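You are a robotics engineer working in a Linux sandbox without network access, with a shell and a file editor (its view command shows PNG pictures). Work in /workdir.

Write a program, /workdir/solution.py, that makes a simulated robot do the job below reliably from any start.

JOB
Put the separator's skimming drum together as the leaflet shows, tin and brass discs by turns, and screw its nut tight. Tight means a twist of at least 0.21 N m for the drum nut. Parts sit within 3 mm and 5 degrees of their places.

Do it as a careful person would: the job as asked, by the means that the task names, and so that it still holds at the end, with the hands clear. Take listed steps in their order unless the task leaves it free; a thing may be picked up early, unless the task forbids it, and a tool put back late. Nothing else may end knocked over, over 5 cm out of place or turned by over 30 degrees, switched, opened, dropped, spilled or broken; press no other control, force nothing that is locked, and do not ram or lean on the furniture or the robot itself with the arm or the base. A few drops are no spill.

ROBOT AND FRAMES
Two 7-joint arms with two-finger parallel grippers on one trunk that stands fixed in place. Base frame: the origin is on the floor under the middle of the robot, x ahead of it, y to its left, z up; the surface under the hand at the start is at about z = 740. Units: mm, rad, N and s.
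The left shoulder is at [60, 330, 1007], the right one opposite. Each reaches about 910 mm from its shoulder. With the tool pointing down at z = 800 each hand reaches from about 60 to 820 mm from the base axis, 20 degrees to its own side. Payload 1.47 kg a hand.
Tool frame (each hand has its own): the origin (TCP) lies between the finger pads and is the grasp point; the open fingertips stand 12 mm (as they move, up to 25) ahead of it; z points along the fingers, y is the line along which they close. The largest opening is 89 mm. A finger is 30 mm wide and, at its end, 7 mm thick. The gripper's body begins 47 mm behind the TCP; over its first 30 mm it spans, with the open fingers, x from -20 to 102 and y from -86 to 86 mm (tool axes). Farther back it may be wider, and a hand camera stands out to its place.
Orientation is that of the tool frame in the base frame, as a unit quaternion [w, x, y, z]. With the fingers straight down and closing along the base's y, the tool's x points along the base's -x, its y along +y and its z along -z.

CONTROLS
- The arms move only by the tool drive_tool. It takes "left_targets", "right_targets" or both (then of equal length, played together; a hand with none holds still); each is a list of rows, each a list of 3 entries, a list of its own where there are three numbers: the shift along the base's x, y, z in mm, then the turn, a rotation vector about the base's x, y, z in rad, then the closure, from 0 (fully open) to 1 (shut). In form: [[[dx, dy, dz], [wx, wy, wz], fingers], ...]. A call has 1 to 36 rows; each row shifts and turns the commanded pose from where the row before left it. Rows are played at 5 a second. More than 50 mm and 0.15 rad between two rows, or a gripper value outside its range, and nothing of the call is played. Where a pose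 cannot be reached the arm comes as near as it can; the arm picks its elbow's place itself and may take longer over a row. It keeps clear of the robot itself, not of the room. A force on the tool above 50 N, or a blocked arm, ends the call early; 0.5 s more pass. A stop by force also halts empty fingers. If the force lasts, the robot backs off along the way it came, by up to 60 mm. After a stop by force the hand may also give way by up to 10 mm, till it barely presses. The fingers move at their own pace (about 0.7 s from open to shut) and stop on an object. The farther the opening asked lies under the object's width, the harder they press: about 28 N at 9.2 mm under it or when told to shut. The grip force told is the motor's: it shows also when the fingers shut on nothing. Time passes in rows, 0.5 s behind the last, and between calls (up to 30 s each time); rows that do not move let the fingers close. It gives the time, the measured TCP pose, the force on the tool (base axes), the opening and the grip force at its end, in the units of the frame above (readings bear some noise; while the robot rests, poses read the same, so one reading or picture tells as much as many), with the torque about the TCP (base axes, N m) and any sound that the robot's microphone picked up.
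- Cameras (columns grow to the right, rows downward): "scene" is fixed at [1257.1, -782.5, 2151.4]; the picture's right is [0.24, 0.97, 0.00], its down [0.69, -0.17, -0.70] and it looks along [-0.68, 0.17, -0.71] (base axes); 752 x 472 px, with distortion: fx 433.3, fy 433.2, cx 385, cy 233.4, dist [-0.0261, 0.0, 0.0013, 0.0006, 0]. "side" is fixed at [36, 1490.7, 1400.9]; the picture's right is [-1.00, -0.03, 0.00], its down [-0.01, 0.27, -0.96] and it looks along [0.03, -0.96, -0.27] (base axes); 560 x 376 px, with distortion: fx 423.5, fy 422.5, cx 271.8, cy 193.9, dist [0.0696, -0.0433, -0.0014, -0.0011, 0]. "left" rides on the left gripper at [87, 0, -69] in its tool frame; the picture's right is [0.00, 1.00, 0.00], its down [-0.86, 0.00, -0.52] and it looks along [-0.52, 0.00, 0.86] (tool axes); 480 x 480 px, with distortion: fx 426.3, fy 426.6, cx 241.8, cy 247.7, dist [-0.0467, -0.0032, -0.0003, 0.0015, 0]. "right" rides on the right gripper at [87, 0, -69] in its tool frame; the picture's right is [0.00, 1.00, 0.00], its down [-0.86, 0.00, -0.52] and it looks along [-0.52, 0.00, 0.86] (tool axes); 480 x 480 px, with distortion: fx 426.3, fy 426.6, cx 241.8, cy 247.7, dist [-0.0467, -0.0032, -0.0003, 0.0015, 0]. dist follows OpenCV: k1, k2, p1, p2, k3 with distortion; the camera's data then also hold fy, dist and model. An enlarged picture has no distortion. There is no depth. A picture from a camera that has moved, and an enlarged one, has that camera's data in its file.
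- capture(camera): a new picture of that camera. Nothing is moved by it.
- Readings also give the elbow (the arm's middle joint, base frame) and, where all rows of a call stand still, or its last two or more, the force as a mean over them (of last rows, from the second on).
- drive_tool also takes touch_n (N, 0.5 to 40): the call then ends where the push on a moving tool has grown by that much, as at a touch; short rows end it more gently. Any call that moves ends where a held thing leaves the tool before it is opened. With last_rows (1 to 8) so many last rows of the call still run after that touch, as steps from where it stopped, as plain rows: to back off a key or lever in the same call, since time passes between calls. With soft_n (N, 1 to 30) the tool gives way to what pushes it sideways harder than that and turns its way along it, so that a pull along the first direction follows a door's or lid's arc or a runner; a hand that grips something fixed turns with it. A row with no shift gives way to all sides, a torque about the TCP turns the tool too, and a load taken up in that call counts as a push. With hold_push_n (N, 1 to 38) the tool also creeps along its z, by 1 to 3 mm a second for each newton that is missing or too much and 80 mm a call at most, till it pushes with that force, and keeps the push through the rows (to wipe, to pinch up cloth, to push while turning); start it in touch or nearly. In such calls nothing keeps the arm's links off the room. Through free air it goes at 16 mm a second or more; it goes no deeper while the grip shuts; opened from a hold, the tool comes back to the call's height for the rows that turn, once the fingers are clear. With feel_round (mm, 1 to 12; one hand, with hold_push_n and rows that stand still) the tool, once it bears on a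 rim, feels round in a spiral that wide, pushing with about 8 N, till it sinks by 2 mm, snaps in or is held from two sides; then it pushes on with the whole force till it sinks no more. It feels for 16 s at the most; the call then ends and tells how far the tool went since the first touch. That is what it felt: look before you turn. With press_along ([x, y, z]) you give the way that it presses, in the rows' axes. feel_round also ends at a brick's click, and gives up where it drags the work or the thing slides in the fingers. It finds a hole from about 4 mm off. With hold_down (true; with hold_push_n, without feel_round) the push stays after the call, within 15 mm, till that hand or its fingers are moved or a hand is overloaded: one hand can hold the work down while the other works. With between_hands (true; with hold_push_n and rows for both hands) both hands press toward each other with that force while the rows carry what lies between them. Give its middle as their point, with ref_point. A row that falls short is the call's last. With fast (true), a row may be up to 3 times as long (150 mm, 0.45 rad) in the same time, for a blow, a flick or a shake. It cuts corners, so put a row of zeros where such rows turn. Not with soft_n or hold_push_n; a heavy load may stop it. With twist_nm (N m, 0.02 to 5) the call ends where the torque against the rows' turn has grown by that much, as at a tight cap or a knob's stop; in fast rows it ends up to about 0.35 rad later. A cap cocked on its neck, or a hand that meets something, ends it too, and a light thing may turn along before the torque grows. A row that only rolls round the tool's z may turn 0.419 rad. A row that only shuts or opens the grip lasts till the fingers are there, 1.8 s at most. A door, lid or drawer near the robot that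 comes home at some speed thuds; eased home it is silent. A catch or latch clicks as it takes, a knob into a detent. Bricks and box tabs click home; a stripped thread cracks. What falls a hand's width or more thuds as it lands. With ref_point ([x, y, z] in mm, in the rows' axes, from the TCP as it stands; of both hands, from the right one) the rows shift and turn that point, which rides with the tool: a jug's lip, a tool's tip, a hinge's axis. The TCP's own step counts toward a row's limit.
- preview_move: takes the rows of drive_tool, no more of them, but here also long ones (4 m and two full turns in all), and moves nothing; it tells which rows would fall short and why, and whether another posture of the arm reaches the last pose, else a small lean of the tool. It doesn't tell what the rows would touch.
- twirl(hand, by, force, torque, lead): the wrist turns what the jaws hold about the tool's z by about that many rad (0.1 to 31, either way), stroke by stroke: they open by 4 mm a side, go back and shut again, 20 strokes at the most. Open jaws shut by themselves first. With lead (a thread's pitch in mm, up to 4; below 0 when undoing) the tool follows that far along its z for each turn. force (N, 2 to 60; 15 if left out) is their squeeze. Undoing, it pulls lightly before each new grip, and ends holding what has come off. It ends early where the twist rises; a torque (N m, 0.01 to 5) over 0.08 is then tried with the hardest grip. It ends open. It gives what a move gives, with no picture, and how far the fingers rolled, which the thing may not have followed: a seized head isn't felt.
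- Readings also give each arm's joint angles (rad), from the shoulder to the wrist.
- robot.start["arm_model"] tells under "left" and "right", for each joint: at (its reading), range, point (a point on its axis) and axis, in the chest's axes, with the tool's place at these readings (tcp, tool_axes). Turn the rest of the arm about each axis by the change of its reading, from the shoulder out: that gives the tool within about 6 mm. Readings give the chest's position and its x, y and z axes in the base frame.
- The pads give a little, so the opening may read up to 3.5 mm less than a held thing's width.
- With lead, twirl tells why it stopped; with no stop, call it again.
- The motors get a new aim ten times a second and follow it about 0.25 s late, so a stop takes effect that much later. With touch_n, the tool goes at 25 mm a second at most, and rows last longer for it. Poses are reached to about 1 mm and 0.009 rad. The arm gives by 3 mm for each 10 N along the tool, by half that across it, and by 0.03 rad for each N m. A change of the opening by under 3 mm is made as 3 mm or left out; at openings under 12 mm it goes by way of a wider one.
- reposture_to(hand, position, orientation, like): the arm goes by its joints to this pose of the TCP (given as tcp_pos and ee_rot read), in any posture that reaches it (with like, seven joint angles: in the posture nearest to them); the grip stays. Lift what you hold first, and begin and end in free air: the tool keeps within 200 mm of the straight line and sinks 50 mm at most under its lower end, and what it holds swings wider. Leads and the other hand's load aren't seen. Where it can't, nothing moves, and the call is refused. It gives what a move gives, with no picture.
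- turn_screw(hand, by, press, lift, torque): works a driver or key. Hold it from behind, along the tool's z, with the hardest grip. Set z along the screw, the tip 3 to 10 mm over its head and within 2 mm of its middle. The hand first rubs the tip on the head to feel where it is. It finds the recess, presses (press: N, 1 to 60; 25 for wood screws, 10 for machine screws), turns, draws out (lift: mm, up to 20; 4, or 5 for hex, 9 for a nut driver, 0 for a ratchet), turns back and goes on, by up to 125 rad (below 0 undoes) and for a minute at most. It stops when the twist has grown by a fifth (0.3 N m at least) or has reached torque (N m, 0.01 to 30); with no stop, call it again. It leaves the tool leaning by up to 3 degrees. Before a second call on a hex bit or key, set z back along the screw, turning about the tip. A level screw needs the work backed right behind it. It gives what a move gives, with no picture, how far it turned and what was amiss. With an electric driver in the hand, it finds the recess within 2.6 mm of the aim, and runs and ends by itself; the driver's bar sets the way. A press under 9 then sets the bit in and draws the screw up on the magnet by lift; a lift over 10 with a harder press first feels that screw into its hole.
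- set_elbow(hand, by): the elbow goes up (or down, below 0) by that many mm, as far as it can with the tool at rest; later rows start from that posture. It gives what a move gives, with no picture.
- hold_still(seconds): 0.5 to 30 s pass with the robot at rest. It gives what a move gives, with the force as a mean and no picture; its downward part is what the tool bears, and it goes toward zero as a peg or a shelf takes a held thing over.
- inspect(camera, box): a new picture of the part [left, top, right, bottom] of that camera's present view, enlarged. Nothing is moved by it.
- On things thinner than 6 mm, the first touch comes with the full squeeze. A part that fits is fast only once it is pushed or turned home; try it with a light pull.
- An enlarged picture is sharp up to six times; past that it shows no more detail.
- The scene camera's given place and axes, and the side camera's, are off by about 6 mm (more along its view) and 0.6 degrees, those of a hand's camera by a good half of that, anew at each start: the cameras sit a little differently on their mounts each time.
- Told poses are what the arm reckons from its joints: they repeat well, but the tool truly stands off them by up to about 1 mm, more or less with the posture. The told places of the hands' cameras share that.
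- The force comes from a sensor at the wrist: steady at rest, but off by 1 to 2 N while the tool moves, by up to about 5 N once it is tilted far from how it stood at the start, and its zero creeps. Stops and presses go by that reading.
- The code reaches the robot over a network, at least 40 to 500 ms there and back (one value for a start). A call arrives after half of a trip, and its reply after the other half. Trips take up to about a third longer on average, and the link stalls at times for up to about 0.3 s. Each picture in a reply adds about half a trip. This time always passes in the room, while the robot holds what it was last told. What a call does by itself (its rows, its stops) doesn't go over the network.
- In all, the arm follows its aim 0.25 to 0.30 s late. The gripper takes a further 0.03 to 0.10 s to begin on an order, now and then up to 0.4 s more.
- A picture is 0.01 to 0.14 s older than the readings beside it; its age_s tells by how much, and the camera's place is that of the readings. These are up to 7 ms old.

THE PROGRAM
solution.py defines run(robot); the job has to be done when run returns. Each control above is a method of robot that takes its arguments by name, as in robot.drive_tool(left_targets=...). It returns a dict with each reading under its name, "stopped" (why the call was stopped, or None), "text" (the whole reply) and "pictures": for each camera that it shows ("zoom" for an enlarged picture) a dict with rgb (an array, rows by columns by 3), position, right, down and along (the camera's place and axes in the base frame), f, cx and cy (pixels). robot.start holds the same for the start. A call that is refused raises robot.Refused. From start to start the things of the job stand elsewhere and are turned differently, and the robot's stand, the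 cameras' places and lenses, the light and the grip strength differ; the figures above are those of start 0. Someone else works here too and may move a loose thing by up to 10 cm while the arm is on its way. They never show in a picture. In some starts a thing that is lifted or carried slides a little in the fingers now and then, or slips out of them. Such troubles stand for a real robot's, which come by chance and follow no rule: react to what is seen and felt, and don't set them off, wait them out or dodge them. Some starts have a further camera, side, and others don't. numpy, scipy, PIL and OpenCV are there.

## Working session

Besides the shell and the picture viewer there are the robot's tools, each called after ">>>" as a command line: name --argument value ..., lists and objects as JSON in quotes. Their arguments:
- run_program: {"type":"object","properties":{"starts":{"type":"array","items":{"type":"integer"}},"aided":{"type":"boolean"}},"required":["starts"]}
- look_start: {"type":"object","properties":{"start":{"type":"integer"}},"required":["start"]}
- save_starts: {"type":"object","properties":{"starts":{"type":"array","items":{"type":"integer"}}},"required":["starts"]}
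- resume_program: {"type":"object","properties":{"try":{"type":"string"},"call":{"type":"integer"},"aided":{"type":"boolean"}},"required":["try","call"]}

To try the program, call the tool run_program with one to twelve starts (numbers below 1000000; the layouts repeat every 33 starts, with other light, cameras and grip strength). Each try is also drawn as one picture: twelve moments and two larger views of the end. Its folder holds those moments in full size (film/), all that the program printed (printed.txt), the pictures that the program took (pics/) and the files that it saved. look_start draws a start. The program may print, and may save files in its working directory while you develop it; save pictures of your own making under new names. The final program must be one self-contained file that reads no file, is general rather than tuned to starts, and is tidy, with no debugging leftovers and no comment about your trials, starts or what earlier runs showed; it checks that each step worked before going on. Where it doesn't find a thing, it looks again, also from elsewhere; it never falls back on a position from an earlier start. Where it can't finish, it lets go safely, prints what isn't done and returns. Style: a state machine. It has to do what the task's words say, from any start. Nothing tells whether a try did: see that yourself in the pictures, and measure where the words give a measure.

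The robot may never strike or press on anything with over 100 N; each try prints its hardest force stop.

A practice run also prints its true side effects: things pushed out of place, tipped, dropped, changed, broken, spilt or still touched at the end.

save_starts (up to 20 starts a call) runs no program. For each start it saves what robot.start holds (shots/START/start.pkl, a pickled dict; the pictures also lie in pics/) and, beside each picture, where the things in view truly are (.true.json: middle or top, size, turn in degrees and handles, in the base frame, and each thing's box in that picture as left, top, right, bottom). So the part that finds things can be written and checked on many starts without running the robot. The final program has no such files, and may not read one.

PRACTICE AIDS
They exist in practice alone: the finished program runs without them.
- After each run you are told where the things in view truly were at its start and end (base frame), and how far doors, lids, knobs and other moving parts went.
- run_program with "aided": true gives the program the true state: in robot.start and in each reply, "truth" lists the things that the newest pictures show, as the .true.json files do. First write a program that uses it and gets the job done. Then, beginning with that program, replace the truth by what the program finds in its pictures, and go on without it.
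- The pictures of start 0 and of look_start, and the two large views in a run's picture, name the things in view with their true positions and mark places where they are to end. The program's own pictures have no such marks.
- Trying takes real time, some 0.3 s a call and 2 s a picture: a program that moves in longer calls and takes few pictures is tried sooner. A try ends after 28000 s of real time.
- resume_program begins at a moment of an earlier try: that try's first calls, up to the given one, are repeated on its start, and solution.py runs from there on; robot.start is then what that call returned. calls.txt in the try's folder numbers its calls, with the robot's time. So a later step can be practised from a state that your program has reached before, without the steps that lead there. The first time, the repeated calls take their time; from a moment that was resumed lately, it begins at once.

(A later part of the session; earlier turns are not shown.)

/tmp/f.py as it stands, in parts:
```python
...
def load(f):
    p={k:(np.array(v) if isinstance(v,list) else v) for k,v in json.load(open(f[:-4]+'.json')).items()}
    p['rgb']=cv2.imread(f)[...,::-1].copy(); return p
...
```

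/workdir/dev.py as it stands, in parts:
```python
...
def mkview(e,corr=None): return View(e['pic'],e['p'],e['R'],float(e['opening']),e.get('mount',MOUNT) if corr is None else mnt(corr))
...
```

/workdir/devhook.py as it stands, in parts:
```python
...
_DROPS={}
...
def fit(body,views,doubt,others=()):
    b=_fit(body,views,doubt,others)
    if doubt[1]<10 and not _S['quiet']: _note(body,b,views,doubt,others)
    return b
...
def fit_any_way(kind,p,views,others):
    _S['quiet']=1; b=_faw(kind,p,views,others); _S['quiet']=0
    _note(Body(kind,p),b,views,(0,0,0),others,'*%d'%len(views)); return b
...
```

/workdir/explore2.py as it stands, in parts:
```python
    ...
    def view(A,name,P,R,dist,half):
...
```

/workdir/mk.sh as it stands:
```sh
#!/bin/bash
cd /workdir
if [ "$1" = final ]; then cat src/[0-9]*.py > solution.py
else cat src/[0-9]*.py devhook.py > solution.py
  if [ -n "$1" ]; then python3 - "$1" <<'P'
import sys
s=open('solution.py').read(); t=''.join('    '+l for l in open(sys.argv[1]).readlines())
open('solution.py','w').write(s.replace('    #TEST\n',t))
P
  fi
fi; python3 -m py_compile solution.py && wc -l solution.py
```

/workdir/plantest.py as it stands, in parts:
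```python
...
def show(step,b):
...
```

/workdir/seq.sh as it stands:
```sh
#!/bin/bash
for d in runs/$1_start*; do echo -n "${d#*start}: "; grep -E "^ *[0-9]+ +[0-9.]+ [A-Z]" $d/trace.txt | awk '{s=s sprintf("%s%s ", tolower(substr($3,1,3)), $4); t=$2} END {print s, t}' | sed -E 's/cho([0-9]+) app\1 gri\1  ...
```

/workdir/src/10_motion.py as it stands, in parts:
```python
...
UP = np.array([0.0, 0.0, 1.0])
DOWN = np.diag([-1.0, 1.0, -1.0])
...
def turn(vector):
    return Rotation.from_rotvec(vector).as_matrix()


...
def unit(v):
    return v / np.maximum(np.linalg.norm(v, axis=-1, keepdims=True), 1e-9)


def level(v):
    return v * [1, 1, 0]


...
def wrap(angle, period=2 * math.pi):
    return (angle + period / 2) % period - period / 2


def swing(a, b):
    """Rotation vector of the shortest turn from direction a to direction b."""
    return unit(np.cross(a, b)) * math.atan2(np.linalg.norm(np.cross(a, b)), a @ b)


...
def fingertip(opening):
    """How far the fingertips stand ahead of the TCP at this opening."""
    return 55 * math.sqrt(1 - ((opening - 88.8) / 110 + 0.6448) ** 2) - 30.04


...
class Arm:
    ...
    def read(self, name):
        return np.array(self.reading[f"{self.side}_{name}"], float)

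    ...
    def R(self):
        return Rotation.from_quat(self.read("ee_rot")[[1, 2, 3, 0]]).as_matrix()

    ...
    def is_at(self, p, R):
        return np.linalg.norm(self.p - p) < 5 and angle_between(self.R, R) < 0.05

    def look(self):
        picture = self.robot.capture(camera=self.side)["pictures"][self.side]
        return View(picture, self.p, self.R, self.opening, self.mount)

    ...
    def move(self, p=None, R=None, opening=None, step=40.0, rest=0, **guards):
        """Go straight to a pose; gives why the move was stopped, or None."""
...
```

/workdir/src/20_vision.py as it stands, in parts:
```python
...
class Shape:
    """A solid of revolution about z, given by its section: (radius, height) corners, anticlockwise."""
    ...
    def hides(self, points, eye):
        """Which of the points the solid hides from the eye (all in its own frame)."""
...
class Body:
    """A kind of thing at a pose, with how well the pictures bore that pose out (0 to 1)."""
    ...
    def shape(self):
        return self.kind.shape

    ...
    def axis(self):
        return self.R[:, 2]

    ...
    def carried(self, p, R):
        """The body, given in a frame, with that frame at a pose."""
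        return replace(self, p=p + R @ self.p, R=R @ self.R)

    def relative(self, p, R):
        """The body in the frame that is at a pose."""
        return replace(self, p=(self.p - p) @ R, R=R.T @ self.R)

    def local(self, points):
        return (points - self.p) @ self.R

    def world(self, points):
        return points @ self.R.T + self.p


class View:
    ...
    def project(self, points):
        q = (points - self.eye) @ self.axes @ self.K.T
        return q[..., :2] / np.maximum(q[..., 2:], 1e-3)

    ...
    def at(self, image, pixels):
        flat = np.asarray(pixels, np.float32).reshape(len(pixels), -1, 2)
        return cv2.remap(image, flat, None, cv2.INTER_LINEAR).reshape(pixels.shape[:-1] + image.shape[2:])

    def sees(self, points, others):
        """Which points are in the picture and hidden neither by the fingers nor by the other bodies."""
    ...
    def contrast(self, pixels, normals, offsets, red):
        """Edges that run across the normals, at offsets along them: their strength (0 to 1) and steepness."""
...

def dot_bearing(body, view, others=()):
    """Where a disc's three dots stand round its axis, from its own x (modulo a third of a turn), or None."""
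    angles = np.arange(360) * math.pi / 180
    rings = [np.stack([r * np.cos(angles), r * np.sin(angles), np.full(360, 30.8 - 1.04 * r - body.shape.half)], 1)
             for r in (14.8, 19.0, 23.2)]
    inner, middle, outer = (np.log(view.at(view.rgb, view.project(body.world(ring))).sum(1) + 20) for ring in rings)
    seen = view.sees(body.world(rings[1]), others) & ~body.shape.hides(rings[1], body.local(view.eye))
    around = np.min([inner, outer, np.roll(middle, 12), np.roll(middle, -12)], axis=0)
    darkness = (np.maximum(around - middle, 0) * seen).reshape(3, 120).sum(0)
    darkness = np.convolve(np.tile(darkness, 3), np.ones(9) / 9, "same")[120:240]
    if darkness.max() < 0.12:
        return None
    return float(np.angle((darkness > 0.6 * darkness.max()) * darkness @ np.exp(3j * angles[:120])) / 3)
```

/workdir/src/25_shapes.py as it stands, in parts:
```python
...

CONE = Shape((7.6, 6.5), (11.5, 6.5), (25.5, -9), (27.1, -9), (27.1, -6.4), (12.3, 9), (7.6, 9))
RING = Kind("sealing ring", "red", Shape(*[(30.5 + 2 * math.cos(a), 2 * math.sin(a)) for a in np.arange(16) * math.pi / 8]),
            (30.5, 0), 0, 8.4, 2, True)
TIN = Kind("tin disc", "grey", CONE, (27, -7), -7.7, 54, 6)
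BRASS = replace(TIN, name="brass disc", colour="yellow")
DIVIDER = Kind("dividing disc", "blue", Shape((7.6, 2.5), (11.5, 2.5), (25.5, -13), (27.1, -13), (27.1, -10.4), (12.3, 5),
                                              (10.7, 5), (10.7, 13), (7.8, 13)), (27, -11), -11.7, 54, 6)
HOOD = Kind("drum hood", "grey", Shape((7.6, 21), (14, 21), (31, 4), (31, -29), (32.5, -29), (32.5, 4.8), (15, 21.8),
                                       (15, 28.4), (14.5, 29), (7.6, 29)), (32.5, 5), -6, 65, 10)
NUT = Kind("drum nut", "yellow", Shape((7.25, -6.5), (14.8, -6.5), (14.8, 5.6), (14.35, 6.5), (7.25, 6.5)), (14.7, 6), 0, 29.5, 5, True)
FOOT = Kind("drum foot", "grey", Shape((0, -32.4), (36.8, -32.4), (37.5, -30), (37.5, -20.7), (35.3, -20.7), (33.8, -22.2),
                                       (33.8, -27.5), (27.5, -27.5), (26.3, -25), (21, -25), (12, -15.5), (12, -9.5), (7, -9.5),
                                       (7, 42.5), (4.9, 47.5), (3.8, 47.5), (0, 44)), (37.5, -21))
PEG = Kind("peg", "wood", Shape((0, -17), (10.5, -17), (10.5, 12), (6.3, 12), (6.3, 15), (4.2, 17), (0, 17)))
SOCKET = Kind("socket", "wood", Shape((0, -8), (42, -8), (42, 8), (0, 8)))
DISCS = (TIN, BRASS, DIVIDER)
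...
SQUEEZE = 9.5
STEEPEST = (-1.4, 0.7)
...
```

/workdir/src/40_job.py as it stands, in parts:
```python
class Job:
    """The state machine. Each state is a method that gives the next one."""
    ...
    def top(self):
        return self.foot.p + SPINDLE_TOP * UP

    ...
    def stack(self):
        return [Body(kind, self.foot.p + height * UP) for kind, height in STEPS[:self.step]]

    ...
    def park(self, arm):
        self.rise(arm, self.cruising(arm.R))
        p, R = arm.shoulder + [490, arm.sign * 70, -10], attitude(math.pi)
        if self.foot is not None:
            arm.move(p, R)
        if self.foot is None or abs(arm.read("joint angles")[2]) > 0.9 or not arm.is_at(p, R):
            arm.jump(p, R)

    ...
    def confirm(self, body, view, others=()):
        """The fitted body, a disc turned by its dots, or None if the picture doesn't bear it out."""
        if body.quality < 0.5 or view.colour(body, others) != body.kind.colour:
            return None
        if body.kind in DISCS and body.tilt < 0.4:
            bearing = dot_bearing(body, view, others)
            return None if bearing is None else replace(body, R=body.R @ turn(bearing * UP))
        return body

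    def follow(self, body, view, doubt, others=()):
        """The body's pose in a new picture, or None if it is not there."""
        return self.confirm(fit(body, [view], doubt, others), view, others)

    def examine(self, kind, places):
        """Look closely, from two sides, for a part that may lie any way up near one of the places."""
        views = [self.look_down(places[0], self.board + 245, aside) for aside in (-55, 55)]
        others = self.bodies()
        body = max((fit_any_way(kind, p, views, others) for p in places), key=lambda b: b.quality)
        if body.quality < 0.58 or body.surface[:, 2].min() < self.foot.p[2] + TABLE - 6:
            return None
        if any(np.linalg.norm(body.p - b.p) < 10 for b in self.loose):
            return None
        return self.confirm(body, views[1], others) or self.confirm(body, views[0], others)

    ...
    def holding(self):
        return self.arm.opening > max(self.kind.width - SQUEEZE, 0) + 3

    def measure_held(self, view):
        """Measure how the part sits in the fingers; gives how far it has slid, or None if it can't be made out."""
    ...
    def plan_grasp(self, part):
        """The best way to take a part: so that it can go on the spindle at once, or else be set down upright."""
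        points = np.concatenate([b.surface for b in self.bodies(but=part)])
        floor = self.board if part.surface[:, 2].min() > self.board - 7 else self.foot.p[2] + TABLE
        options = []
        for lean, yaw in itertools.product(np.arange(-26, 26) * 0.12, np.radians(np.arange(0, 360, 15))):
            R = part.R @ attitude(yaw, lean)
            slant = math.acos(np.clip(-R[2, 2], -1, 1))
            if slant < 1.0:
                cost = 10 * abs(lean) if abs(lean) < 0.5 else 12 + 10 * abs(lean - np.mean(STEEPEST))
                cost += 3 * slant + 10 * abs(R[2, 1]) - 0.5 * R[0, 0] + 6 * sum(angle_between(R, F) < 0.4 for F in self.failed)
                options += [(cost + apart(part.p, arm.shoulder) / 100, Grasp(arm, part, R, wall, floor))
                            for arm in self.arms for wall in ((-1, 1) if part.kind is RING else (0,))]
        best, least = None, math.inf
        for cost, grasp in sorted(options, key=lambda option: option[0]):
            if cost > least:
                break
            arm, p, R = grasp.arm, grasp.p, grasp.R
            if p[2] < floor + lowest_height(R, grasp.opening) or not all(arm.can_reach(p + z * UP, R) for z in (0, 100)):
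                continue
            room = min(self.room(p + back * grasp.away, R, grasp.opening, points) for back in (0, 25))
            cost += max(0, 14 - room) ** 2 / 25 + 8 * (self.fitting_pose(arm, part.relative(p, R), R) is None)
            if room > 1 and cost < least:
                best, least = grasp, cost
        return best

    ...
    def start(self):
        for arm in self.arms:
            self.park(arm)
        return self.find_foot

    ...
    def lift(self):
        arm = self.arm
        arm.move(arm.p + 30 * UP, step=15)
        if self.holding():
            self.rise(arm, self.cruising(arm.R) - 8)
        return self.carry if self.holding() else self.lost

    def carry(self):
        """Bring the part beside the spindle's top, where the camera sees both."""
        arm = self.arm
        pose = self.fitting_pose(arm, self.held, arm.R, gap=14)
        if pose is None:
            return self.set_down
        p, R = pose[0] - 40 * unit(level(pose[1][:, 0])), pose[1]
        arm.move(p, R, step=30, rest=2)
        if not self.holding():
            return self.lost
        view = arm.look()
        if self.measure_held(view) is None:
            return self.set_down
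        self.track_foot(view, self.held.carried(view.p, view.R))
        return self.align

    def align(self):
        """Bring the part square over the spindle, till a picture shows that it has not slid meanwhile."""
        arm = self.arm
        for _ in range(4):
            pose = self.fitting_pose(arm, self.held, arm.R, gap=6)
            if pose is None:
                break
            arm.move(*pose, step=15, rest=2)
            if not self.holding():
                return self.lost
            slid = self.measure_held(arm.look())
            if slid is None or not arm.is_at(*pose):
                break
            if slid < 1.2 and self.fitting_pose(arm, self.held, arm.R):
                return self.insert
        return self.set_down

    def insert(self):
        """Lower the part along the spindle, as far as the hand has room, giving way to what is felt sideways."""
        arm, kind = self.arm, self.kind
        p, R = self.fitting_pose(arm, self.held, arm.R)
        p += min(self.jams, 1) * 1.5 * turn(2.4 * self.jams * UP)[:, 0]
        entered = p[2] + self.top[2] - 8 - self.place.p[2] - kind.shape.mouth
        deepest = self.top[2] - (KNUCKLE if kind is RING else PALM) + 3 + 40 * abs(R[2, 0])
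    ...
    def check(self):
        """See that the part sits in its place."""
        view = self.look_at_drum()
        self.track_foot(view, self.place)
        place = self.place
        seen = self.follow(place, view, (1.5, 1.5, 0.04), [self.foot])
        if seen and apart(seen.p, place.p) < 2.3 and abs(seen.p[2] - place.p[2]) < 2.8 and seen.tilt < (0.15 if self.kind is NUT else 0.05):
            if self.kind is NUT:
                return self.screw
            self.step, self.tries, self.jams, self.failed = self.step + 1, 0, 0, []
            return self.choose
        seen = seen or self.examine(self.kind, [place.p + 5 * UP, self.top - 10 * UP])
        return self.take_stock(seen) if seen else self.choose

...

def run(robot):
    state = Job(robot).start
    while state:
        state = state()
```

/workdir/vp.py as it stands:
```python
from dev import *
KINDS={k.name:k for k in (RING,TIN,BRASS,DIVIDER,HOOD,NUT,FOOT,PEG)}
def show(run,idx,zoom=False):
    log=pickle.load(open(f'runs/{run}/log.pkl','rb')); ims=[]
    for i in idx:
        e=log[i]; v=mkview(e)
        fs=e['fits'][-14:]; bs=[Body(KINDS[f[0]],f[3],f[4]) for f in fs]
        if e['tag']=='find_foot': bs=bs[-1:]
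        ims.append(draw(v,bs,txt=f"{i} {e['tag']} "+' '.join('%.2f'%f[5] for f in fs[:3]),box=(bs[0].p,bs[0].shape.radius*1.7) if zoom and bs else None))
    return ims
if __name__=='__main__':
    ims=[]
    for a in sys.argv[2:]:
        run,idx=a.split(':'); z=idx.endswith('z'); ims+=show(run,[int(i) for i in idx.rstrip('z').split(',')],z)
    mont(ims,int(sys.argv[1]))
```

```bash
cd /workdir && ./seq.sh 029; awk '/CHOOSE 4 try 0/{f=1} f' runs/029_start23/trace.txt | cut -c1-190 | head -90
```

```text
14: 0+ 1+ 2+ 3+ 4+ 5+ 6+ 7+ 8+ 9+ 10+ scr fin  566.5
23: 0+ 1+ 2+ 3+ cho app gri lif car ali set cho sea cho app gri lif car los cho sea giv fin  347.3
25: 0+ 1+ 2+ 3+ 4+ 5+ 6+ 7+ 8+ 9+ 10+ scr fin  534.7
 112  186.8 CHOOSE 4 try 0
 112  186.8   grasp right [ 555.5 -104.7  782.9] z [   1.   -1. -100.] x [ 97. -26.   1.] 0
 112  186.8 APPROACH 4 try 1
 115  192.9   pic 31 brass disc [ 555.4 -104.8  774.9] d [ 0.2 -0.1  0.2] tilt 0.4 q 0.85 yellow err [ 0.4  0.2 -0.1] (tilt 0 yaw -90.0)
 117  194.7   pic 32 brass disc [ 555.  -104.9  775. ] d [-0.4 -0.1  0.1] tilt 0.4 q 0.90 yellow err [-0.   0.1  0. ] (tilt 0 yaw -90.0)
 117  194.7 GRIP 4 try 1
 118  196.0     drive_tool right [555.1, -104.9, 818.4] F [0.4, 0.0, 0.0] w 69.6 gf 0.1   
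 119  198.6     drive_tool right [555.5, -104.2, 783.3] F [0.4, 0.0, 0.3] w 69.6 gf 0.0   
 120  200.3     drive_tool right [555.5, -105.3, 783.4] F [0.4, 0.1, 0.0] w 53.2 gf 27.5   
 120  200.3 LIFT 4 try 1
 121  201.4     drive_tool right [556.1, -105.3, 813.0] F [0.5, 0.2, 0.1] w 53.2 gf 27.8   
 122  202.8     drive_tool right [554.6, -105.5, 883.9] F [0.5, 0.0, -0.3] w 53.2 gf 28.1   
 122  202.8 CARRY 4 try 1
 123  204.9     drive_tool right [562.8, 19.5, 878.1] F [0.3, -0.1, -0.2] w 53.2 gf 27.4   
 124  204.9   pic 33 brass disc [562.3  19.5 869.9] d [ 0.1 -0.5  0.2] tilt 0.9 q 0.76 yellow err [-0.7  0.5 -0.1] (tilt 1 yaw -90.0)
 124  204.9   pic 33 drum foot [600.5  10.5 800. ] d [0.3 0.8 0.5] tilt 0.0 q 0.76 grey err [0.5 0.5 0. ] (tilt 0 yaw -90.0)
 124  204.9 ALIGN 4 try 1
 126  207.1   pic 34 brass disc [601.1  10.6 862.1] d [-0.  0. -0.] tilt 0.2 q 0.76 yellow err [ 0.1 -0.4  0.1] (tilt 1 yaw -91.0)
 126  207.1   pic*1 34 brass disc [601.1  10.6 862.1] d [-0.  0. -0.] tilt 0.2 q 0.77 yellow err [ 0.1 -0.4  0.1] (tilt 1 yaw -91.0)
 126  207.1 SET_DOWN 4 try 1
 127  210.7     drive_tool right [600.7, 10.0, 891.6] F [0.4, -0.1, 0.1] w 53.2 gf 27.1   
 128  213.0     drive_tool right [741.1, -229.7, 890.8] F [0.5, 0.3, -0.4] w 53.2 gf 27.5   
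 129  215.5     drive_tool right [740.8, -228.8, 796.5] F [0.5, 0.0, -0.2] w 53.2 gf 27.5   
 130  218.1     drive_tool right [741.2, -229.0, 775.0] F [0.2, 0.0, 1.0] w 53.2 gf 27.3 row 9 (right hand): TOUCH  
 131  219.6     drive_tool right [741.2, -229.0, 775.0] F [0.5, 0.2, 0.2] w 64.0 gf 0.1   
 132  221.5     drive_tool right [740.9, -229.0, 891.9] F [0.5, 0.1, -0.1] w 64.0 gf 0.1   
 132  221.5 CHOOSE 4 try 1
 132  221.5 SEARCH 4 try 2
 134  223.6   pic*1 35 brass disc [ 741.7 -228.9  761. ] d [-3.6 -2.1 -6. ] tilt 0.7 q 0.96 yellow err [0.7 0.1 0. ] (tilt 0 yaw -97.0)
 134  223.6   pic*1 35 brass disc [638.2 -96.2 770.4] d [-5.7  9.5  3.4] tilt 103.3 q 0.44 grey err [  37.2 -106.2  -19.6] (tilt 0 yaw -91.0)
 134  223.6   pic*1 35 brass disc [ 558.6 -106.4  767.2] d [-2.7 -4.4  0.1] tilt 90.1 q 0.43 grey err [ 3.6 88.6 -7.8] (tilt 0 yaw -90.0)
 134  223.6   pic*1 35 brass disc [744.  -12.9 768.4] d [17.9 -3.1  1.4] tilt 88.2 q 0.49 grey err [143.  -22.9 -21.6] (tilt 0 yaw -91.0)
 138  230.8   pic*2 36 brass disc [ 741.3 -229.   760.4] d [-0.4 -0.  -0.6] tilt 0.1 q 0.87 yellow err [ 0.3  0.  -0.6] (tilt 0 yaw -97.0)
 138  230.8 CHOOSE 4 try 2
 138  230.8   grasp right [ 741.4 -229.   775. ] z [   0.   -0. -100.] x [ 99. -12.   0.] 0
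 138  230.8 APPROACH 4 try 3
 141  235.8   pic 38 brass disc [ 741.3 -229.1  760.9] d [-0.  -0.1  0.5] tilt 0.2 q 0.80 yellow err [ 0.3 -0.1 -0.1] (tilt 0 yaw -97.0)
 143  237.7   pic 39 brass disc [ 740.9 -228.8  761.2] d [-0.4  0.3  0.3] tilt 0.5 q 0.87 yellow err [-0.1  0.2  0.2] (tilt 0 yaw -97.0)
 143  237.7 GRIP 4 try 3
 144  238.9     drive_tool right [740.8, -228.7, 803.3] F [0.4, 0.0, 0.0] w 70.0 gf 0.0   
 145  240.5     drive_tool right [741.4, -228.8, 780.1] F [0.3, -0.2, 0.4] w 70.0 gf 0.0   
 146  243.6     drive_tool right [741.6, -228.7, 771.5] F [0.4, 0.3, 0.4] w 70.0 gf 0.1 row 10 (right hand): TOUCH  
 147  245.5     drive_tool right [742.2, -229.7, 774.9] F [-0.4, -0.5, 5.7] w 54.0 gf 22.9   
 147  245.5 LIFT 4 try 3
 148  247.1     drive_tool right [741.7, -229.4, 801.7] F [0.4, -0.1, -0.3] w 54.0 gf 28.0   
 149  248.7     drive_tool right [741.1, -229.4, 883.4] F [0.9, -0.4, -0.6] w 54.0 gf 27.5   
 149  248.7 CARRY 4 try 3
 150  250.8     drive_tool right [611.2, -55.0, 884.0] F [0.6, -0.1, -0.3] w 42.8 gf 0.1 row 8 (right hand): the held thing left the tool  
 150  250.8 LOST 4 try 3
 151  252.3 CHOOSE 4 try 3
 151  252.3 SEARCH 4 try 4
 154  255.4   pic*1 40 brass disc [670.5 -48.9 765. ] d [-4.3  1.5 -2. ] tilt 15.7 q 0.93 yellow err [ 0.5 -0.9  4. ] (tilt 180 yaw -24.0)
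 154  255.4   pic*1 40 brass disc [730.8 125.8 768.8] d [-0.2  2.6  1.7] tilt 66.2 q 0.73 grey err [129.8 115.8 -21.2] (tilt 0 yaw -91.0)
 154  255.4   pic*1 40 brass disc [644.  134.4 772.1] d [ 3.9 12.8  5.1] tilt 113.3 q 0.38 grey err [ 43.  124.4 -17.9] (tilt 0 yaw -91.0)
 154  255.4   pic*1 40 brass disc [564.7 123.8 768.6] d [7.8 1.2 1.6] tilt 129.0 q 0.38 grey err [-36.3 113.8 -21.4] (tilt 0 yaw -91.0)
 158  262.9   pic*2 41 brass disc [670.1 -48.2 762. ] d [-0.3  0.7 -3. ] tilt 177.0 q 0.55 yellow err [ 0.1 -0.2  1. ] (tilt 180 yaw -24.0)
 160  267.5   pic*1 43 brass disc [670.3 -47.5 759.3] d [-0.9  0.7 -7.7] tilt 20.1 q 0.95 yellow err [ 0.3  0.5 -1.7] (tilt 180 yaw -24.0)
 160  267.5   pic*1 43 brass disc [563.3 -96.9 764. ] d [ 6.6  3.3 -3. ] tilt 105.2 q 0.51 grey err [  8.3  98.1 -11. ] (tilt 0 yaw -90.0)
 164  273.3   pic*2 44 brass disc [670.3 -48.  761.5] d [ 0.  -0.6  2.2] tilt 177.2 q 0.53 yellow err [ 0.3 -0.   0.5] (tilt 180 yaw -24.0)
 167  281.0   pic*1 46 brass disc [672.4 -53.3 754.8] d [  0.7   6.8 -12.2] tilt 47.9 q 0.92 yellow err [ 2.4 -5.3 -6.2] (tilt 180 yaw -24.0)
 167  281.0   pic*1 46 brass disc [565.9 122.4 765.6] d [ 4.2 -2.3 -1.4] tilt 105.5 q 0.52 grey err [-35.1 112.4 -24.4] (tilt 0 yaw -91.0)
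 172  289.5   pic*2 47 brass disc [670.3 -48.5 761.3] d [-2.1  4.8  6.5] tilt 176.8 q 0.56 yellow err [ 0.3 -0.5  0.3] (tilt 180 yaw -24.0)
 174  293.6   pic*1 49 brass disc [672.  -48.6 761.5] d [-5.2  3.  -5.5] tilt 25.5 q 0.88 yellow err [ 2.  -0.6  0.5] (tilt 180 yaw -24.0)
 174  293.6   pic*1 49 brass disc [725.1 128.4 765.8] d [-4.6 -0.5 -1.2] tilt 74.3 q 0.75 grey err [124.1 118.4 -24.2] (tilt 0 yaw -91.0)
 174  293.6   pic*1 49 brass disc [634.7 119.6 765.6] d [-6.7 -5.9 -1.5] tilt 84.2 q 0.53 grey err [ 33.7 109.6 -24.4] (tilt 0 yaw -91.0)
 174  293.6   pic*1 49 brass disc [564.3 126.8 766.9] d [ 7.8  1.2 -0.2] tilt 126.8 q 0.39 grey err [-36.7 116.8 -23.1] (tilt 0 yaw -91.0)
 178  300.9   pic*2 50 brass disc [670.3 -48.3 761.2] d [-1.7  0.4 -0.3] tilt 177.7 q 0.51 yellow err [ 0.3 -0.3  0.2] (tilt 180 yaw -24.0)
 180  305.8   pic*1 52 brass disc [672.3 -45.2 756.8] d [ -4.2  -0.1 -10.3] tilt 53.5 q 0.86 yellow err [ 2.3  2.8 -4.2] (tilt 180 yaw -24.0)
 180  305.8   pic*1 52 brass disc [734.3  -3.2 769.5] d [10.3 -1.9  2.5] tilt 131.8 q 0.40 grey err [64.3 44.8  8.5] (tilt 180 yaw -24.0)
 180  305.8   pic*1 52 brass disc [560.6 -97.3 768.5] d [4.7 2.4 1.5] tilt 93.7 q 0.58 grey err [ 5.6 97.7 -6.5] (tilt 0 yaw -90.0)
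 180  305.8   pic*1 52 brass disc [ 636.5 -110.3  766.9] d [-2.2 -1.3 -0.1] tilt 80.8 q 0.44 grey err [-33.5 -62.3   5.9] (tilt 180 yaw -24.0)
 184  312.8   pic*2 53 brass disc [670.3 -48.3 761.6] d [-2.  -3.1  4.8] tilt 176.8 q 0.56 yellow err [ 0.3 -0.3  0.6] (tilt 180 yaw -24.0)
 187  320.0   pic*1 55 brass disc [735.7 138.8 767.3] d [2.9 4.6 0.3] tilt 69.5 q 0.50 grey err [134.7 128.8 -22.7] (tilt 0 yaw -91.0)
 187  320.0   pic*1 55 brass disc [648.5 122.5 769. ] d [ 4.4 -1.4  2. ] tilt 105.9 q 0.50 grey err [ 47.5 112.5 -21. ] (tilt 0 yaw -91.0)
 189  324.5   pic*1 56 brass disc [671.8 -50.  759.8] d [ 2.6  0.6 -7.2] tilt 23.6 q 0.95 yellow err [ 1.8 -2.  -1.2] (tilt 180 yaw -24.0)
 189  324.5   pic*1 56 brass disc [566.1 125.  769. ] d [2.  4.2 2. ] tilt 60.2 q 0.36 grey err [-34.9 115.  -21. ] (tilt 0 yaw -91.0)
 189  324.5   pic*1 56 brass disc [ 560.6 -104.8  769. ] d [-4.2 -0.4  2. ] tilt 86.4 q 0.52 grey err [ 5.6 90.2 -6. ] (tilt 0 yaw -90.0)
 189  324.5   pic*1 56 brass disc [640.5 131.  769.5] d [-5.2 10.9  2.5] tilt 57.6 q 0.37 grey err [ 39.5 121.  -20.5] (tilt 0 yaw -91.0)
 194  336.4   pic*2 57 brass disc [670.1 -48.1 761.9] d [-1.8  1.8  2.1] tilt 177.6 q 0.54 yellow err [ 0.1 -0.1  0.9] (tilt 180 yaw -24.0)
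 196  342.0   pic*1 59 brass disc [ 641.9 -100.   773.1] d [-2.2 11.7  6.1] tilt 92.3 q 0.69 grey err [-28.1 -52.   12.1] (tilt 180 yaw -24.0)
 199  347.3   pic*1 60 brass disc [670.5 576.  770.2] d [0.1 5.3 3.1] tilt 28.1 q 0.10 grey err [ 69.5 566.  -19.8] (tilt 0 yaw -91.0)
 199  347.3 GIVE_UP 4 try 4
 199  347.3 FINISH 4 try 4
```

```bash
cd /workdir && python3 vp.py 3 029_start23:34,40,41,42,44,45z && grep -h "drum nut" runs/*/trace.txt | grep -E "tilt (1[0-9][0-9]|[5-9][0-9]) " | head -5
```

```text
(no output)
```

View /workdir/view/m.png

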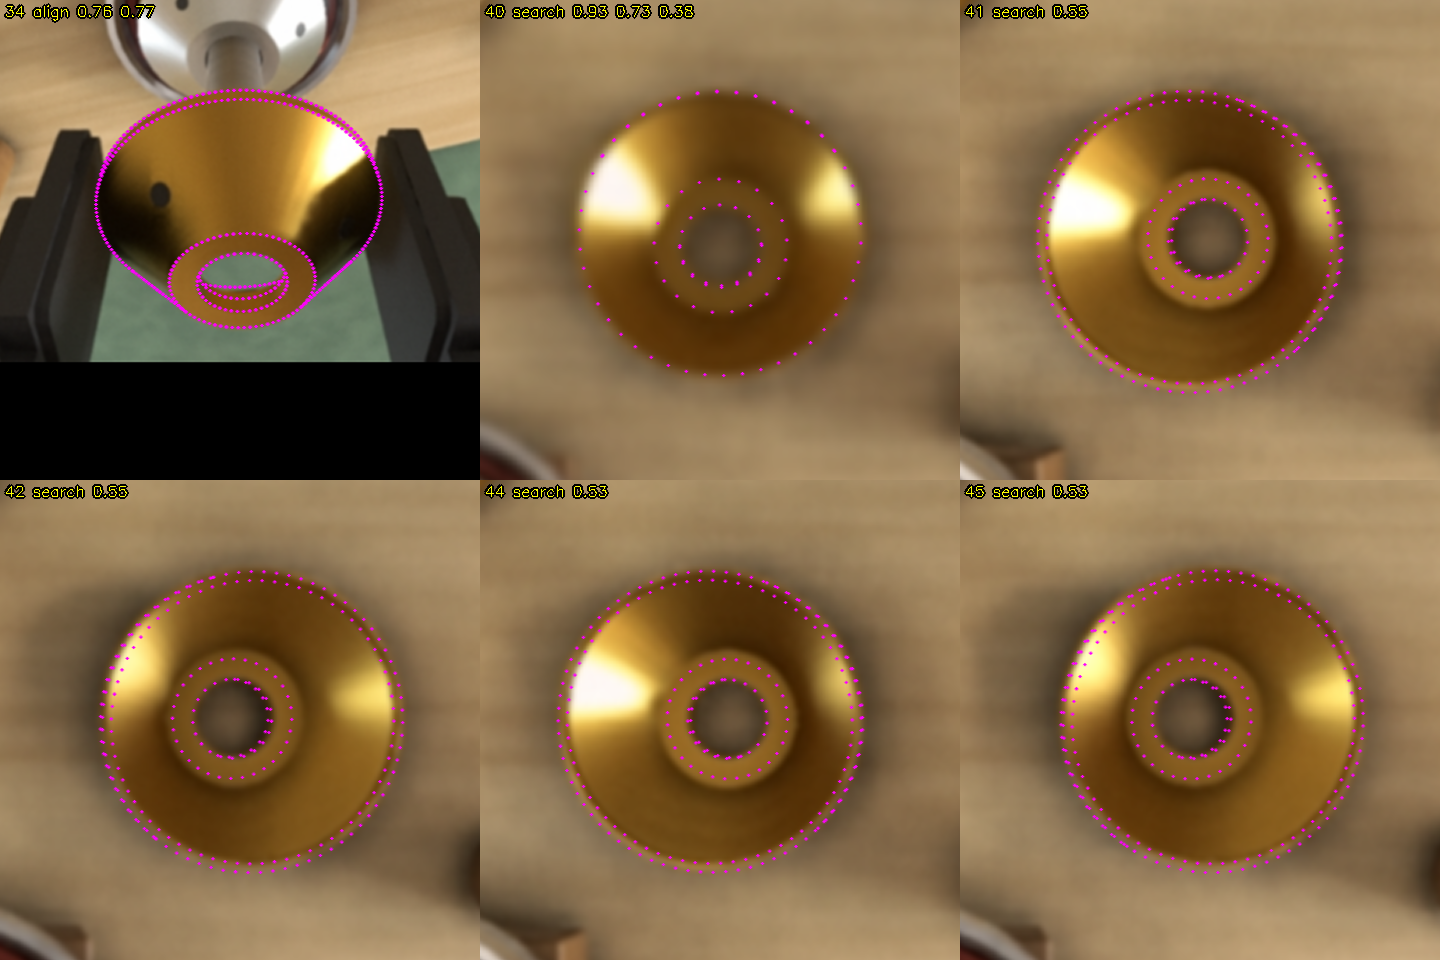

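```bash
cd /workdir && cat > under.py <<'E'
from dev import *
log=pickle.load(open('runs/029_start23/log.pkl','rb'))
vs=[mkview(log[i]) for i in (41,42,44,45,47,48,50,51,53,54,57,58)]
b=Body(BRASS,np.array([670.25,-48.2,761.]),DOWN)
a=np.linspace(0,2*math.pi,90,endpoint=False)
rs=np.arange(6,29,0.25); zs=np.arange(-11,11,0.5)
M=np.zeros((len(zs),len(rs)))
for v in vs:
    for i,z in enumerate(zs):
        P=b.world(np.stack([rs[:,None]*np.cos(a),rs[:,None]*np.sin(a),z+0*rs[:,None]*a],-1).reshape(-1,3))
        px=v.project(P); n=unit(px-v.project(b.world(z*UP)))
        s,st=v.contrast(px,n,np.array([0.]),False)
        M[i]+=(st/(st+10)).reshape(len(rs),-1).mean(1)/len(vs)
pk=np.argwhere((M==cv2.dilate(M,np.ones((9,5)))))
for i,j in pk: print(rs[j],zs[i],round(M[i,j],3))
E
python3 under.py
```

```text
9.75 -8.5 0.438
26.25 -8.0 0.629
28.75 1.0 0.482
13.0 4.5 0.605
7.5 5.0 0.683
16.0 7.0 0.376
```

```bash
cd /workdir && python3 - <<'E'
s=open('src/25_shapes.py').read()
s=s.replace("CONE = Shape((7.6, 6.5), (11.5, 6.5), (25.5, -9),","CONE = Shape((7.6, 5), (13.1, 5), (26.2, -9),")
s=s.replace("Shape((7.6, 2.5), (11.5, 2.5), (25.5, -13),","Shape((7.6, 1), (13.1, 1), (26.2, -13),")
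open('src/25_shapes.py','w').write(s)
E
cat > dots.py <<'E'
from dev import *
KINDS={k.name:k for k in (RING,TIN,BRASS,DIVIDER,HOOD,NUT,FOOT,PEG,SOCKET)}
log=pickle.load(open('runs/029_start23/log.pkl','rb'))
for i in (41,44,47,50):
    vs=[mkview(log[i]),mkview(log[i+1])]; b=fit_any_way(BRASS,np.array([672,-46,767.]),vs,()); print(b.p,math.degrees(b.tilt),b.quality,[round(fit(b,[v],(3,3,0.04)).quality,2) for v in vs])
def dark(body,view,others,mode):
    angles = np.arange(360) * math.pi / 180
    rings = [np.stack([r * np.cos(angles), r * np.sin(angles), np.full(360, 30.8 - 1.04 * r - body.shape.half)], 1) for r in (14.8, 19.0, 23.2)]
    inner, middle, outer = (np.log(view.at(view.rgb, view.project(body.world(ring))).sum(1) + 20) for ring in rings)
    seen = view.sees(body.world(rings[1]), others) & ~body.shape.hides(rings[1], body.local(view.eye))
    a,b=np.roll(middle, 12), np.roll(middle, -12)
    around=[np.min([inner,outer,a,b],0),np.min([inner,outer,(a+b)/2],0),np.min([inner,outer,np.maximum(a,b)],0),np.min([(inner+outer)/2,(a+b)/2],0)][mode]
    darkness = (np.maximum(around - middle, 0) * seen).reshape(3, 120).sum(0)
    darkness = np.convolve(np.tile(darkness, 3), np.ones(9) / 9, "same")[120:240]
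    return darkness.max(), float(np.angle((darkness > 0.6 * darkness.max()) * darkness @ np.exp(3j * angles[:120])) / 3)
res={}
for d in sorted(glob.glob('runs/02[89]_start*')):
    for e in pickle.load(open(d+'/log.pkl','rb')):
        if e['tag'] not in('carry','align','check','approach'): continue
        fs=[f for f in e['fits'] if KINDS[f[0]] in DISCS][-1:]
        v=None
        if e['tag']=='check' and e['step']==0:
            f=[f for f in e['fits'] if f[0]=='drum foot'][-1]; v=mkview(e); b=fit(Body(TIN,f[3]-13.7*UP),[v],(1.5,1.5,.04))
            res.setdefault('bare',[]).append([(dark(b,v,(),m)[0],0) for m in range(4)])
        for f in fs:
            v=mkview(e); b=Body(KINDS[f[0]],f[3],f[4]); t=[t for t in e['truth'] if t['name']==f[0]]
            if not t: continue
            t=min(t,key=lambda t:np.linalg.norm(t['centre']-b.p))
            o=[]
            for m in range(4):
                k,a=dark(b,v,(),m); R=b.R@turn(a*UP); o.append((k,wrap(math.degrees(math.atan2(R[1,0],R[0,0]))-t['yaw'],120)))
            res.setdefault(e['tag'],[]).append(o)
for k,r in res.items():
    r=np.array(r); print(k,len(r))
    for m in range(4): print('  ',m,'dark',np.percentile(r[:,m,0],[0,5,50,100]),'err',np.percentile(r[:,m,1],[0,5,50,95,100]))
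E
python3 dots.py
```

```text
[670.57 -48.28 761.87] 179.69450766927406 0.6358024691358025 [0.64, 0.71]
[670.73 -48.15 760.29] 179.5997784473112 0.6520833333333333 [0.67, 0.71]
[670.73 -48.52 759.88] 179.7005451362983 0.6527196652719666 [0.68, 0.72]
[670.65 -48.34 760.91] 179.8249714007754 0.6416666666666667 [0.7, 0.72]
bare 15
   0 dark [0.01 0.01 0.02 0.07] err [0. 0. 0. 0. 0.]
   1 dark [0.02 0.03 0.05 0.11] err [0. 0. 0. 0. 0.]
   2 dark [0.03 0.03 0.05 0.22] err [0. 0. 0. 0. 0.]
   3 dark [0.07 0.08 0.13 0.32] err [0. 0. 0. 0. 0.]
approach 218
   0 dark [0.64 0.99 1.48 2.33] err [-0.9  -0.51 -0.02  0.44  0.97]
   1 dark [0.91 1.05 1.62 2.38] err [-0.88 -0.49  0.    0.55  1.43]
   2 dark [0.91 1.05 1.65 2.39] err [-0.93 -0.48  0.05  0.58  1.08]
   3 dark [0.99 1.12 1.7  2.43] err [-0.88 -0.5  -0.02  0.51  1.43]
carry 108
   0 dark [0.21 0.5  1.06 1.69] err [-2.24 -0.98 -0.03  0.79  2.37]
   1 dark [0.5  0.6  1.19 1.77] err [-1.35 -0.96 -0.05  0.6   1.01]
   2 dark [0.5  0.64 1.28 1.88] err [-1.39 -0.96 -0.04  0.72  1.37]
   3 dark [0.78 1.12 1.76 2.38] err [-1.38 -0.44  0.26  1.02 11.64]
align 109
   0 dark [0.09 0.54 0.98 1.7 ] err [-1.28 -0.66  0.02  0.91 16.  ]
   1 dark [0.44 0.59 1.2  1.77] err [-1.29 -0.82  0.01  0.78  1.3 ]
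   2 dark [0.5  0.59 1.26 1.82] err [-1.31 -0.84 -0.04  0.79  1.31]
   3 dark [0.64 1.13 1.69 2.39] err [-0.88 -0.53  0.34  1.02 14.92]
check 107
   0 dark [0.74 0.82 1.22 2.05] err [-1.88 -1.05 -0.51  0.06  0.95]
   1 dark [0.85 0.96 1.32 2.14] err [-1.05 -1.01 -0.13  0.09  0.95]
   2 dark [0.85 0.96 1.4  2.14] err [-1.41 -1.   -0.45  0.47  0.98]
   3 dark [0.95 1.04 1.46 2.23] err [-1.8  -1.02 -0.08  0.49  0.97]
```

```bash
cd /workdir && python3 - <<'E'
s=open('src/20_vision.py').read()
old=s[s.index("def dot_bearing"):]
new='''def turned_by_dots(disc, view, others=()):
    """The disc with its own x toward one of the three dots on its cone, or None if no dots show."""
    angles = np.arange(360) * math.pi / 180
    rings = [np.stack([r * np.cos(angles), r * np.sin(angles), np.full(360, 30.8 - 1.04 * r - disc.shape.half)], 1)
             for r in (14.8, 19.0, 23.2)]
    inner, middle, outer = (np.log(view.at(view.rgb, view.project(disc.world(ring))).sum(1) + 20) for ring in rings)
    seen = view.sees(disc.world(rings[1]), others) & ~disc.shape.hides(rings[1], disc.local(view.eye))
    around = np.min([inner, outer, (np.roll(middle, 12) + np.roll(middle, -12)) / 2], axis=0)
    darkness = (np.maximum(around - middle, 0) * seen).reshape(3, 120).sum(0)
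    darkness = np.convolve(np.tile(darkness, 3), np.ones(9) / 9, "same")[120:240]
    if darkness.max() < 0.22:
        return None
    bearing = np.angle((darkness > 0.6 * darkness.max()) * darkness @ np.exp(3j * angles[:120])) / 3
    return replace(disc, R=disc.R @ turn(bearing * UP))
'''
s=s.replace(old,new)
open('src/20_vision.py','w').write(s)

s=open('src/40_job.py').read()
s=s.replace('''        if body.kind in DISCS and body.tilt < 0.4:
            bearing = dot_bearing(body, view, others)
            return None if bearing is None else replace(body, R=body.R @ turn(bearing * UP))
        return body
''','''        return body.kind in DISCS and turned_by_dots(body, view, others) or body
''')
s=s.replace("if body.quality < 0.58 or body.surface","if body.quality < 0.53 or body.surface")
s=s.replace('''        """The best way to take a part: so that it can go on the spindle at once, or else be set down upright."""''',
'''        """The best way to take a part: from its top, else from its bottom to hand it over, else to set it upright."""''')
s=s.replace('''                cost = 10 * abs(lean) if abs(lean) < 0.5 else 12 + 10 * abs(lean - np.mean(STEEPEST))
''','''                askew = abs(wrap(lean, math.pi))
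                cost = 10 * askew + 8 * (abs(lean) > 2) if askew < 0.5 else 16 + 10 * abs(lean - np.mean(STEEPEST))
''')
s=s.replace('''        return self.carry if self.holding() else self.lost

''','''        if not self.holding():
            return self.lost
        return self.turn_over if self.held.axis[2] > math.cos(0.55) else self.carry

    def turn_over(self):
        """Hold out a part that is upside down, for the other hand to take it by its top."""
        giver, kind = self.arm, self.kind
        taker = self.arms[giver is self.arms[0]]
        toward = unit(level(taker.shoulder - giver.shoulder))
        R = np.stack([UP, np.cross(toward, UP), toward], 1)
        giver.move((giver.shoulder + taker.shoulder) / 2 + [500, 0, 0], turn(swing(R @ self.held.axis, toward)) @ R, step=30, rest=2)
        if not self.holding():
            return self.lost
        self.measure_held(giver.look())
        part = self.held.carried(giver.p, giver.R)
        across = unit(np.cross(part.axis, UP)) * toward[1]
        R = np.stack([across, np.cross(across, part.axis), -part.axis], 1)
        p = part.world((kind.band + fingertip(kind.width) - kind.depth) * UP)
        taker.move(p + 70 * part.axis, R, opening=kind.width + 18, rest=2)
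        if taker.is_at(p + 70 * part.axis, R) and not taker.move(p, rest=2, touch_n=4) and self.holding():
            taker.move(opening=kind.width - SQUEEZE, rest=3)
            if abs(taker.opening - kind.width) < 5.5:
                self.held = part.relative(taker.p, taker.R)
                giver, taker = taker, giver
        taker.move(opening=kind.width + 18, rest=2)
        taker.move(taker.p - 80 * taker.R[:, 2])
        self.park(taker)
        self.arm = giver
        return self.carry if self.holding() else self.lost

''')
s=s.replace('''        seen = self.follow(place, view, (1.5, 1.5, 0.04), [self.foot])
        if seen and apart''','''        seen = self.follow(place, view, (1.5, 1.5, 0.04), [self.foot])
        if seen and self.kind in DISCS:
            seen = turned_by_dots(seen, view, [self.foot])
        if seen and apart''')
s=s.replace('''def run(robot):
    state = Job(robot).start
    while state:
        state = state()''','''def run(robot):
    job = Job(robot)
    state = job.start
    while state:
        try:
            state = state()
        except robot.Refused as refusal:
            print("A call was refused:", refusal)
            state = None if state in (job.give_up, job.finish) else job.give_up''')
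open('src/40_job.py','w').write(s)
E
python3 plantest.py | cut -c1-170 | sed -n 5,13p
cat > t_drop1.txt <<'E'
_y=round(float(robot.start['left_tcp_pos'][0])*10); _r=_random.Random(_y)
_DROPS.update({1:('carry',1,_r.uniform(.2,.8)),2:('lift',2,_r.uniform(.3,1)),3:('carry',1,_r.uniform(.2,.8)),4:('align',1,_r.uniform(.1,.7)),8:('carry',1,_r.uniform(.2,.8)),9:('carry',1,_r.uniform(.2,.8)),10:('carry',1,_r.uniform(.2,.8))})
E
./mk.sh t_drop1.txt
```

```text
tin disc [690.  40. 761.] left [690.   40.  774.9] z [ 0.  0. -1.] x [ 1. -0.  0.] 0  0.0
tin disc [690.  40. 761.] left [689.5  40.  784.6] z [-0.02 -0.   -1.  ] x [ 1.    0.   -0.02] 0 set [728. 270. 797.] z[ 0.49 -0.85 -0.17] tilt 99 drop 16 0.9
tin disc [530.  10. 761.] left [530.5  10.  784.6] z [ 0.02  0.   -1.  ] x [-1.    0.   -0.02] 0 set [736. 273. 797.] z[ 0.17 -0.97 -0.17] tilt 99 drop 16 1.5
tin disc [598.  70. 770.] left [598.   68.9 780.7] z [ 0.   -0.56 -0.83] x [-0.   -0.83  0.56] 0  0.0
drum hood [ 766. -207.  781.] right [ 769.6 -207.   785.2] z [ 0.12 -0.   -0.99] x [ 0.99 -0.    0.12] 0  0.0
drum hood [700.  -20.  784.5] right [700.  -16.6 796.1] z [-0.    0.75 -0.66] x [-0.   -0.66 -0.75] 0 set [ 734. -130.  778.] z[ 0.33 -0.57 -0.75] tilt 0 drop 0 0.4
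drum hood [700.  -20.  784.5] right [697.3 -20.  794.6] z [ 0.11 -0.   -0.99] x [0.99 0.   0.11] 0 set [ 715. -239.  797.] z[ 0.49  0.85 -0.17] tilt 16 drop 8 0.7
drum hood [700.  -20.  784.5] right [709.9 -20.  794.7] z [ 0.13  0.   -0.99] x [-0.99  0.   -0.13] 0 set [ 718. -240.  797.] z[ 0.17  0.97 -0.17] tilt 2 drop 24 0.9
drum hood [700. -20. 781.] right [704.2 -20.  797.4] z [ 0.14  0.   -0.99] x [0.99 0.   0.14] 0 set [723. -95. 790.] z[-0.11  0.63 -0.76] tilt 132 drop 0 0.7
1209 solution.py
```

>>> run_program --starts '[26,27]' --aided true

```text
start 26: the program ran to its end; ended at 1098 s after 562 calls; force stops 0; side effects: none; picture: runs/030_start26/film.png
truly, at the start (base frame, mm): sealing ring middle [730.0, 130.0, 762.0], turned -90.0 degrees; tin disc middle [555.0, 125.0, 775.0], turned -90.0 degrees; brass disc middle [555.0, -105.0, 775.0], turned -90.0 degrees; tin disc middle [555.0, 215.0, 775.0], turned -90.0 degrees; brass disc middle [555.0, -195.0, 775.0], turned -90.0 degrees; tin disc middle [640.0, 125.0, 775.0], turned -90.0 degrees; brass disc middle [640.0, -105.0, 775.0], turned -90.0 degrees; tin disc middle [640.0, 215.0, 775.0], turned -90.0 degrees; dividing disc middle [640.0, -195.0, 779.0], turned -90.0 degrees; drum hood middle [726.0, -143.0, 781.0], turned -84.0 degrees; drum nut middle [755.0, 39.0, 758.0], turned -107.0 degrees; drum foot middle [600.0, 10.0, 800.0], turned -90.0 degrees; drying board middle [640.0, 10.0, 763.0], turned -90.0 degrees
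truly, at the end (base frame, mm): tin disc middle [601.0, 11.0, 809.0], turned 30.0 degrees; brass disc middle [601.0, 10.0, 797.0], turned 149.0 degrees; brass disc middle [601.0, 11.0, 805.0], turned -91.0 degrees; tin disc middle [601.0, 10.0, 786.0], turned 28.0 degrees; brass disc middle [601.0, 10.0, 789.0], turned -90.0 degrees; tin disc middle [601.0, 10.0, 793.0], turned -90.0 degrees; dividing disc middle [600.0, 10.0, 817.0], turned -89.0 degrees; drum hood middle [673.0, 16.0, 781.0], turned 34.0 degrees; drum nut middle [755.0, 39.0, 758.0], turned -107.0 degrees; drum foot middle [601.0, 10.0, 800.0], turned -90.0 degrees
truly, parts that move: brown mailer left front ear turns from 90 (shut) to 0 (open) degrees: -0 at the start, -0 to -0 on the way, -0 at the end; brown mailer front wall turns from 90 (shut) to 0 (open) degrees: 0 at the start, 0 to 0 on the way, 0 at the end; brown mailer back wall turns from 90 (shut) to 0 (open) degrees: 0 at the start, 0 to 0 on the way, 0 at the end; brown mailer lid turns from 90 (shut) to 0 (open) degrees: 0 at the start, 0 to 0 on the way, 0 at the end; hall light switch turns from 0 (shut) to 14 (open) degrees: 14 at the start, 14 to 14 on the way, 14 at the end; brown mailer right outer wall turns from 90 (shut) to 0 (open) degrees: 0 at the start, 0 to 0 on the way, 0 at the end; brown mailer right back ear turns from 90 (shut) to 0 (open) degrees: 0 at the start, 0 to 0 on the way, 0 at the end
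Not done: drum hood, drum nut and tightening the nut
give_up 9 1092.0
step 9

start 27: the program ran to its end; ended at 294 s after 173 calls; force stops 0; side effects: none; picture: runs/030_start27/film.png
truly, at the start (base frame, mm): sealing ring middle [730.0, 130.0, 762.0], turned -90.0 degrees; tin disc middle [555.0, 125.0, 775.0], turned -90.0 degrees; brass disc middle [555.0, -105.0, 775.0], turned -90.0 degrees; tin disc middle [555.0, 215.0, 775.0], turned -90.0 degrees; brass disc middle [555.0, -195.0, 775.0], turned -90.0 degrees; tin disc middle [640.0, 125.0, 775.0], turned -90.0 degrees; brass disc middle [640.0, -105.0, 775.0], turned -90.0 degrees; tin disc middle [640.0, 215.0, 775.0], turned -90.0 degrees; dividing disc middle [640.0, -195.0, 779.0], turned -90.0 degrees; drum hood middle [760.0, -125.0, 781.0], turned -175.0 degrees; drum nut middle [755.0, -20.0, 758.0], turned 77.0 degrees; drum foot middle [600.0, 10.0, 800.0], turned -90.0 degrees
truly, at the end (base frame, mm): sealing ring middle [600.0, 9.0, 774.0], turned -89.0 degrees; tin disc middle [555.0, 125.0, 775.0], turned -90.0 degrees; brass disc middle [555.0, -105.0, 775.0], turned -90.0 degrees; tin disc middle [555.0, 215.0, 775.0], turned -90.0 degrees; brass disc middle [555.0, -195.0, 775.0], turned -90.0 degrees; tin disc middle [640.0, 125.0, 775.0], turned -90.0 degrees; brass disc middle [640.0, -105.0, 775.0], turned -90.0 degrees; tin disc middle [640.0, 215.0, 775.0], turned -90.0 degrees; dividing disc middle [640.0, -195.0, 779.0], turned -90.0 degrees; drum hood middle [760.0, -125.0, 781.0], turned -175.0 degrees; work kitchen light switch middle [901.0, 510.0, 1100.0], turned to 14.0 degrees (shut 0.0, open 14.0); key dish middle [765.0,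 740.0, 856.0], turned -77.0 degrees
truly, parts that move: work kitchen light switch turns from 0 (shut) to 14 (open) degrees: 14 at the start, 14 to 14 on the way, 14 at the end; brown mailer left outer wall turns from 90 (shut) to 0 (open) degrees: 0 at the start, 0 to 0 on the way, 0 at the end; brown mailer left lid wing turns from 90 (shut) to 0 (open) degrees: 0 at the start, 0 to 0 on the way, 0 at the end
Not done: sealing ring, tin disc, brass disc, tin disc, brass disc, tin disc, brass disc, tin disc, dividing disc, drum hood, drum nut and tightening the nut
give_up 0 289.5
step 0
```

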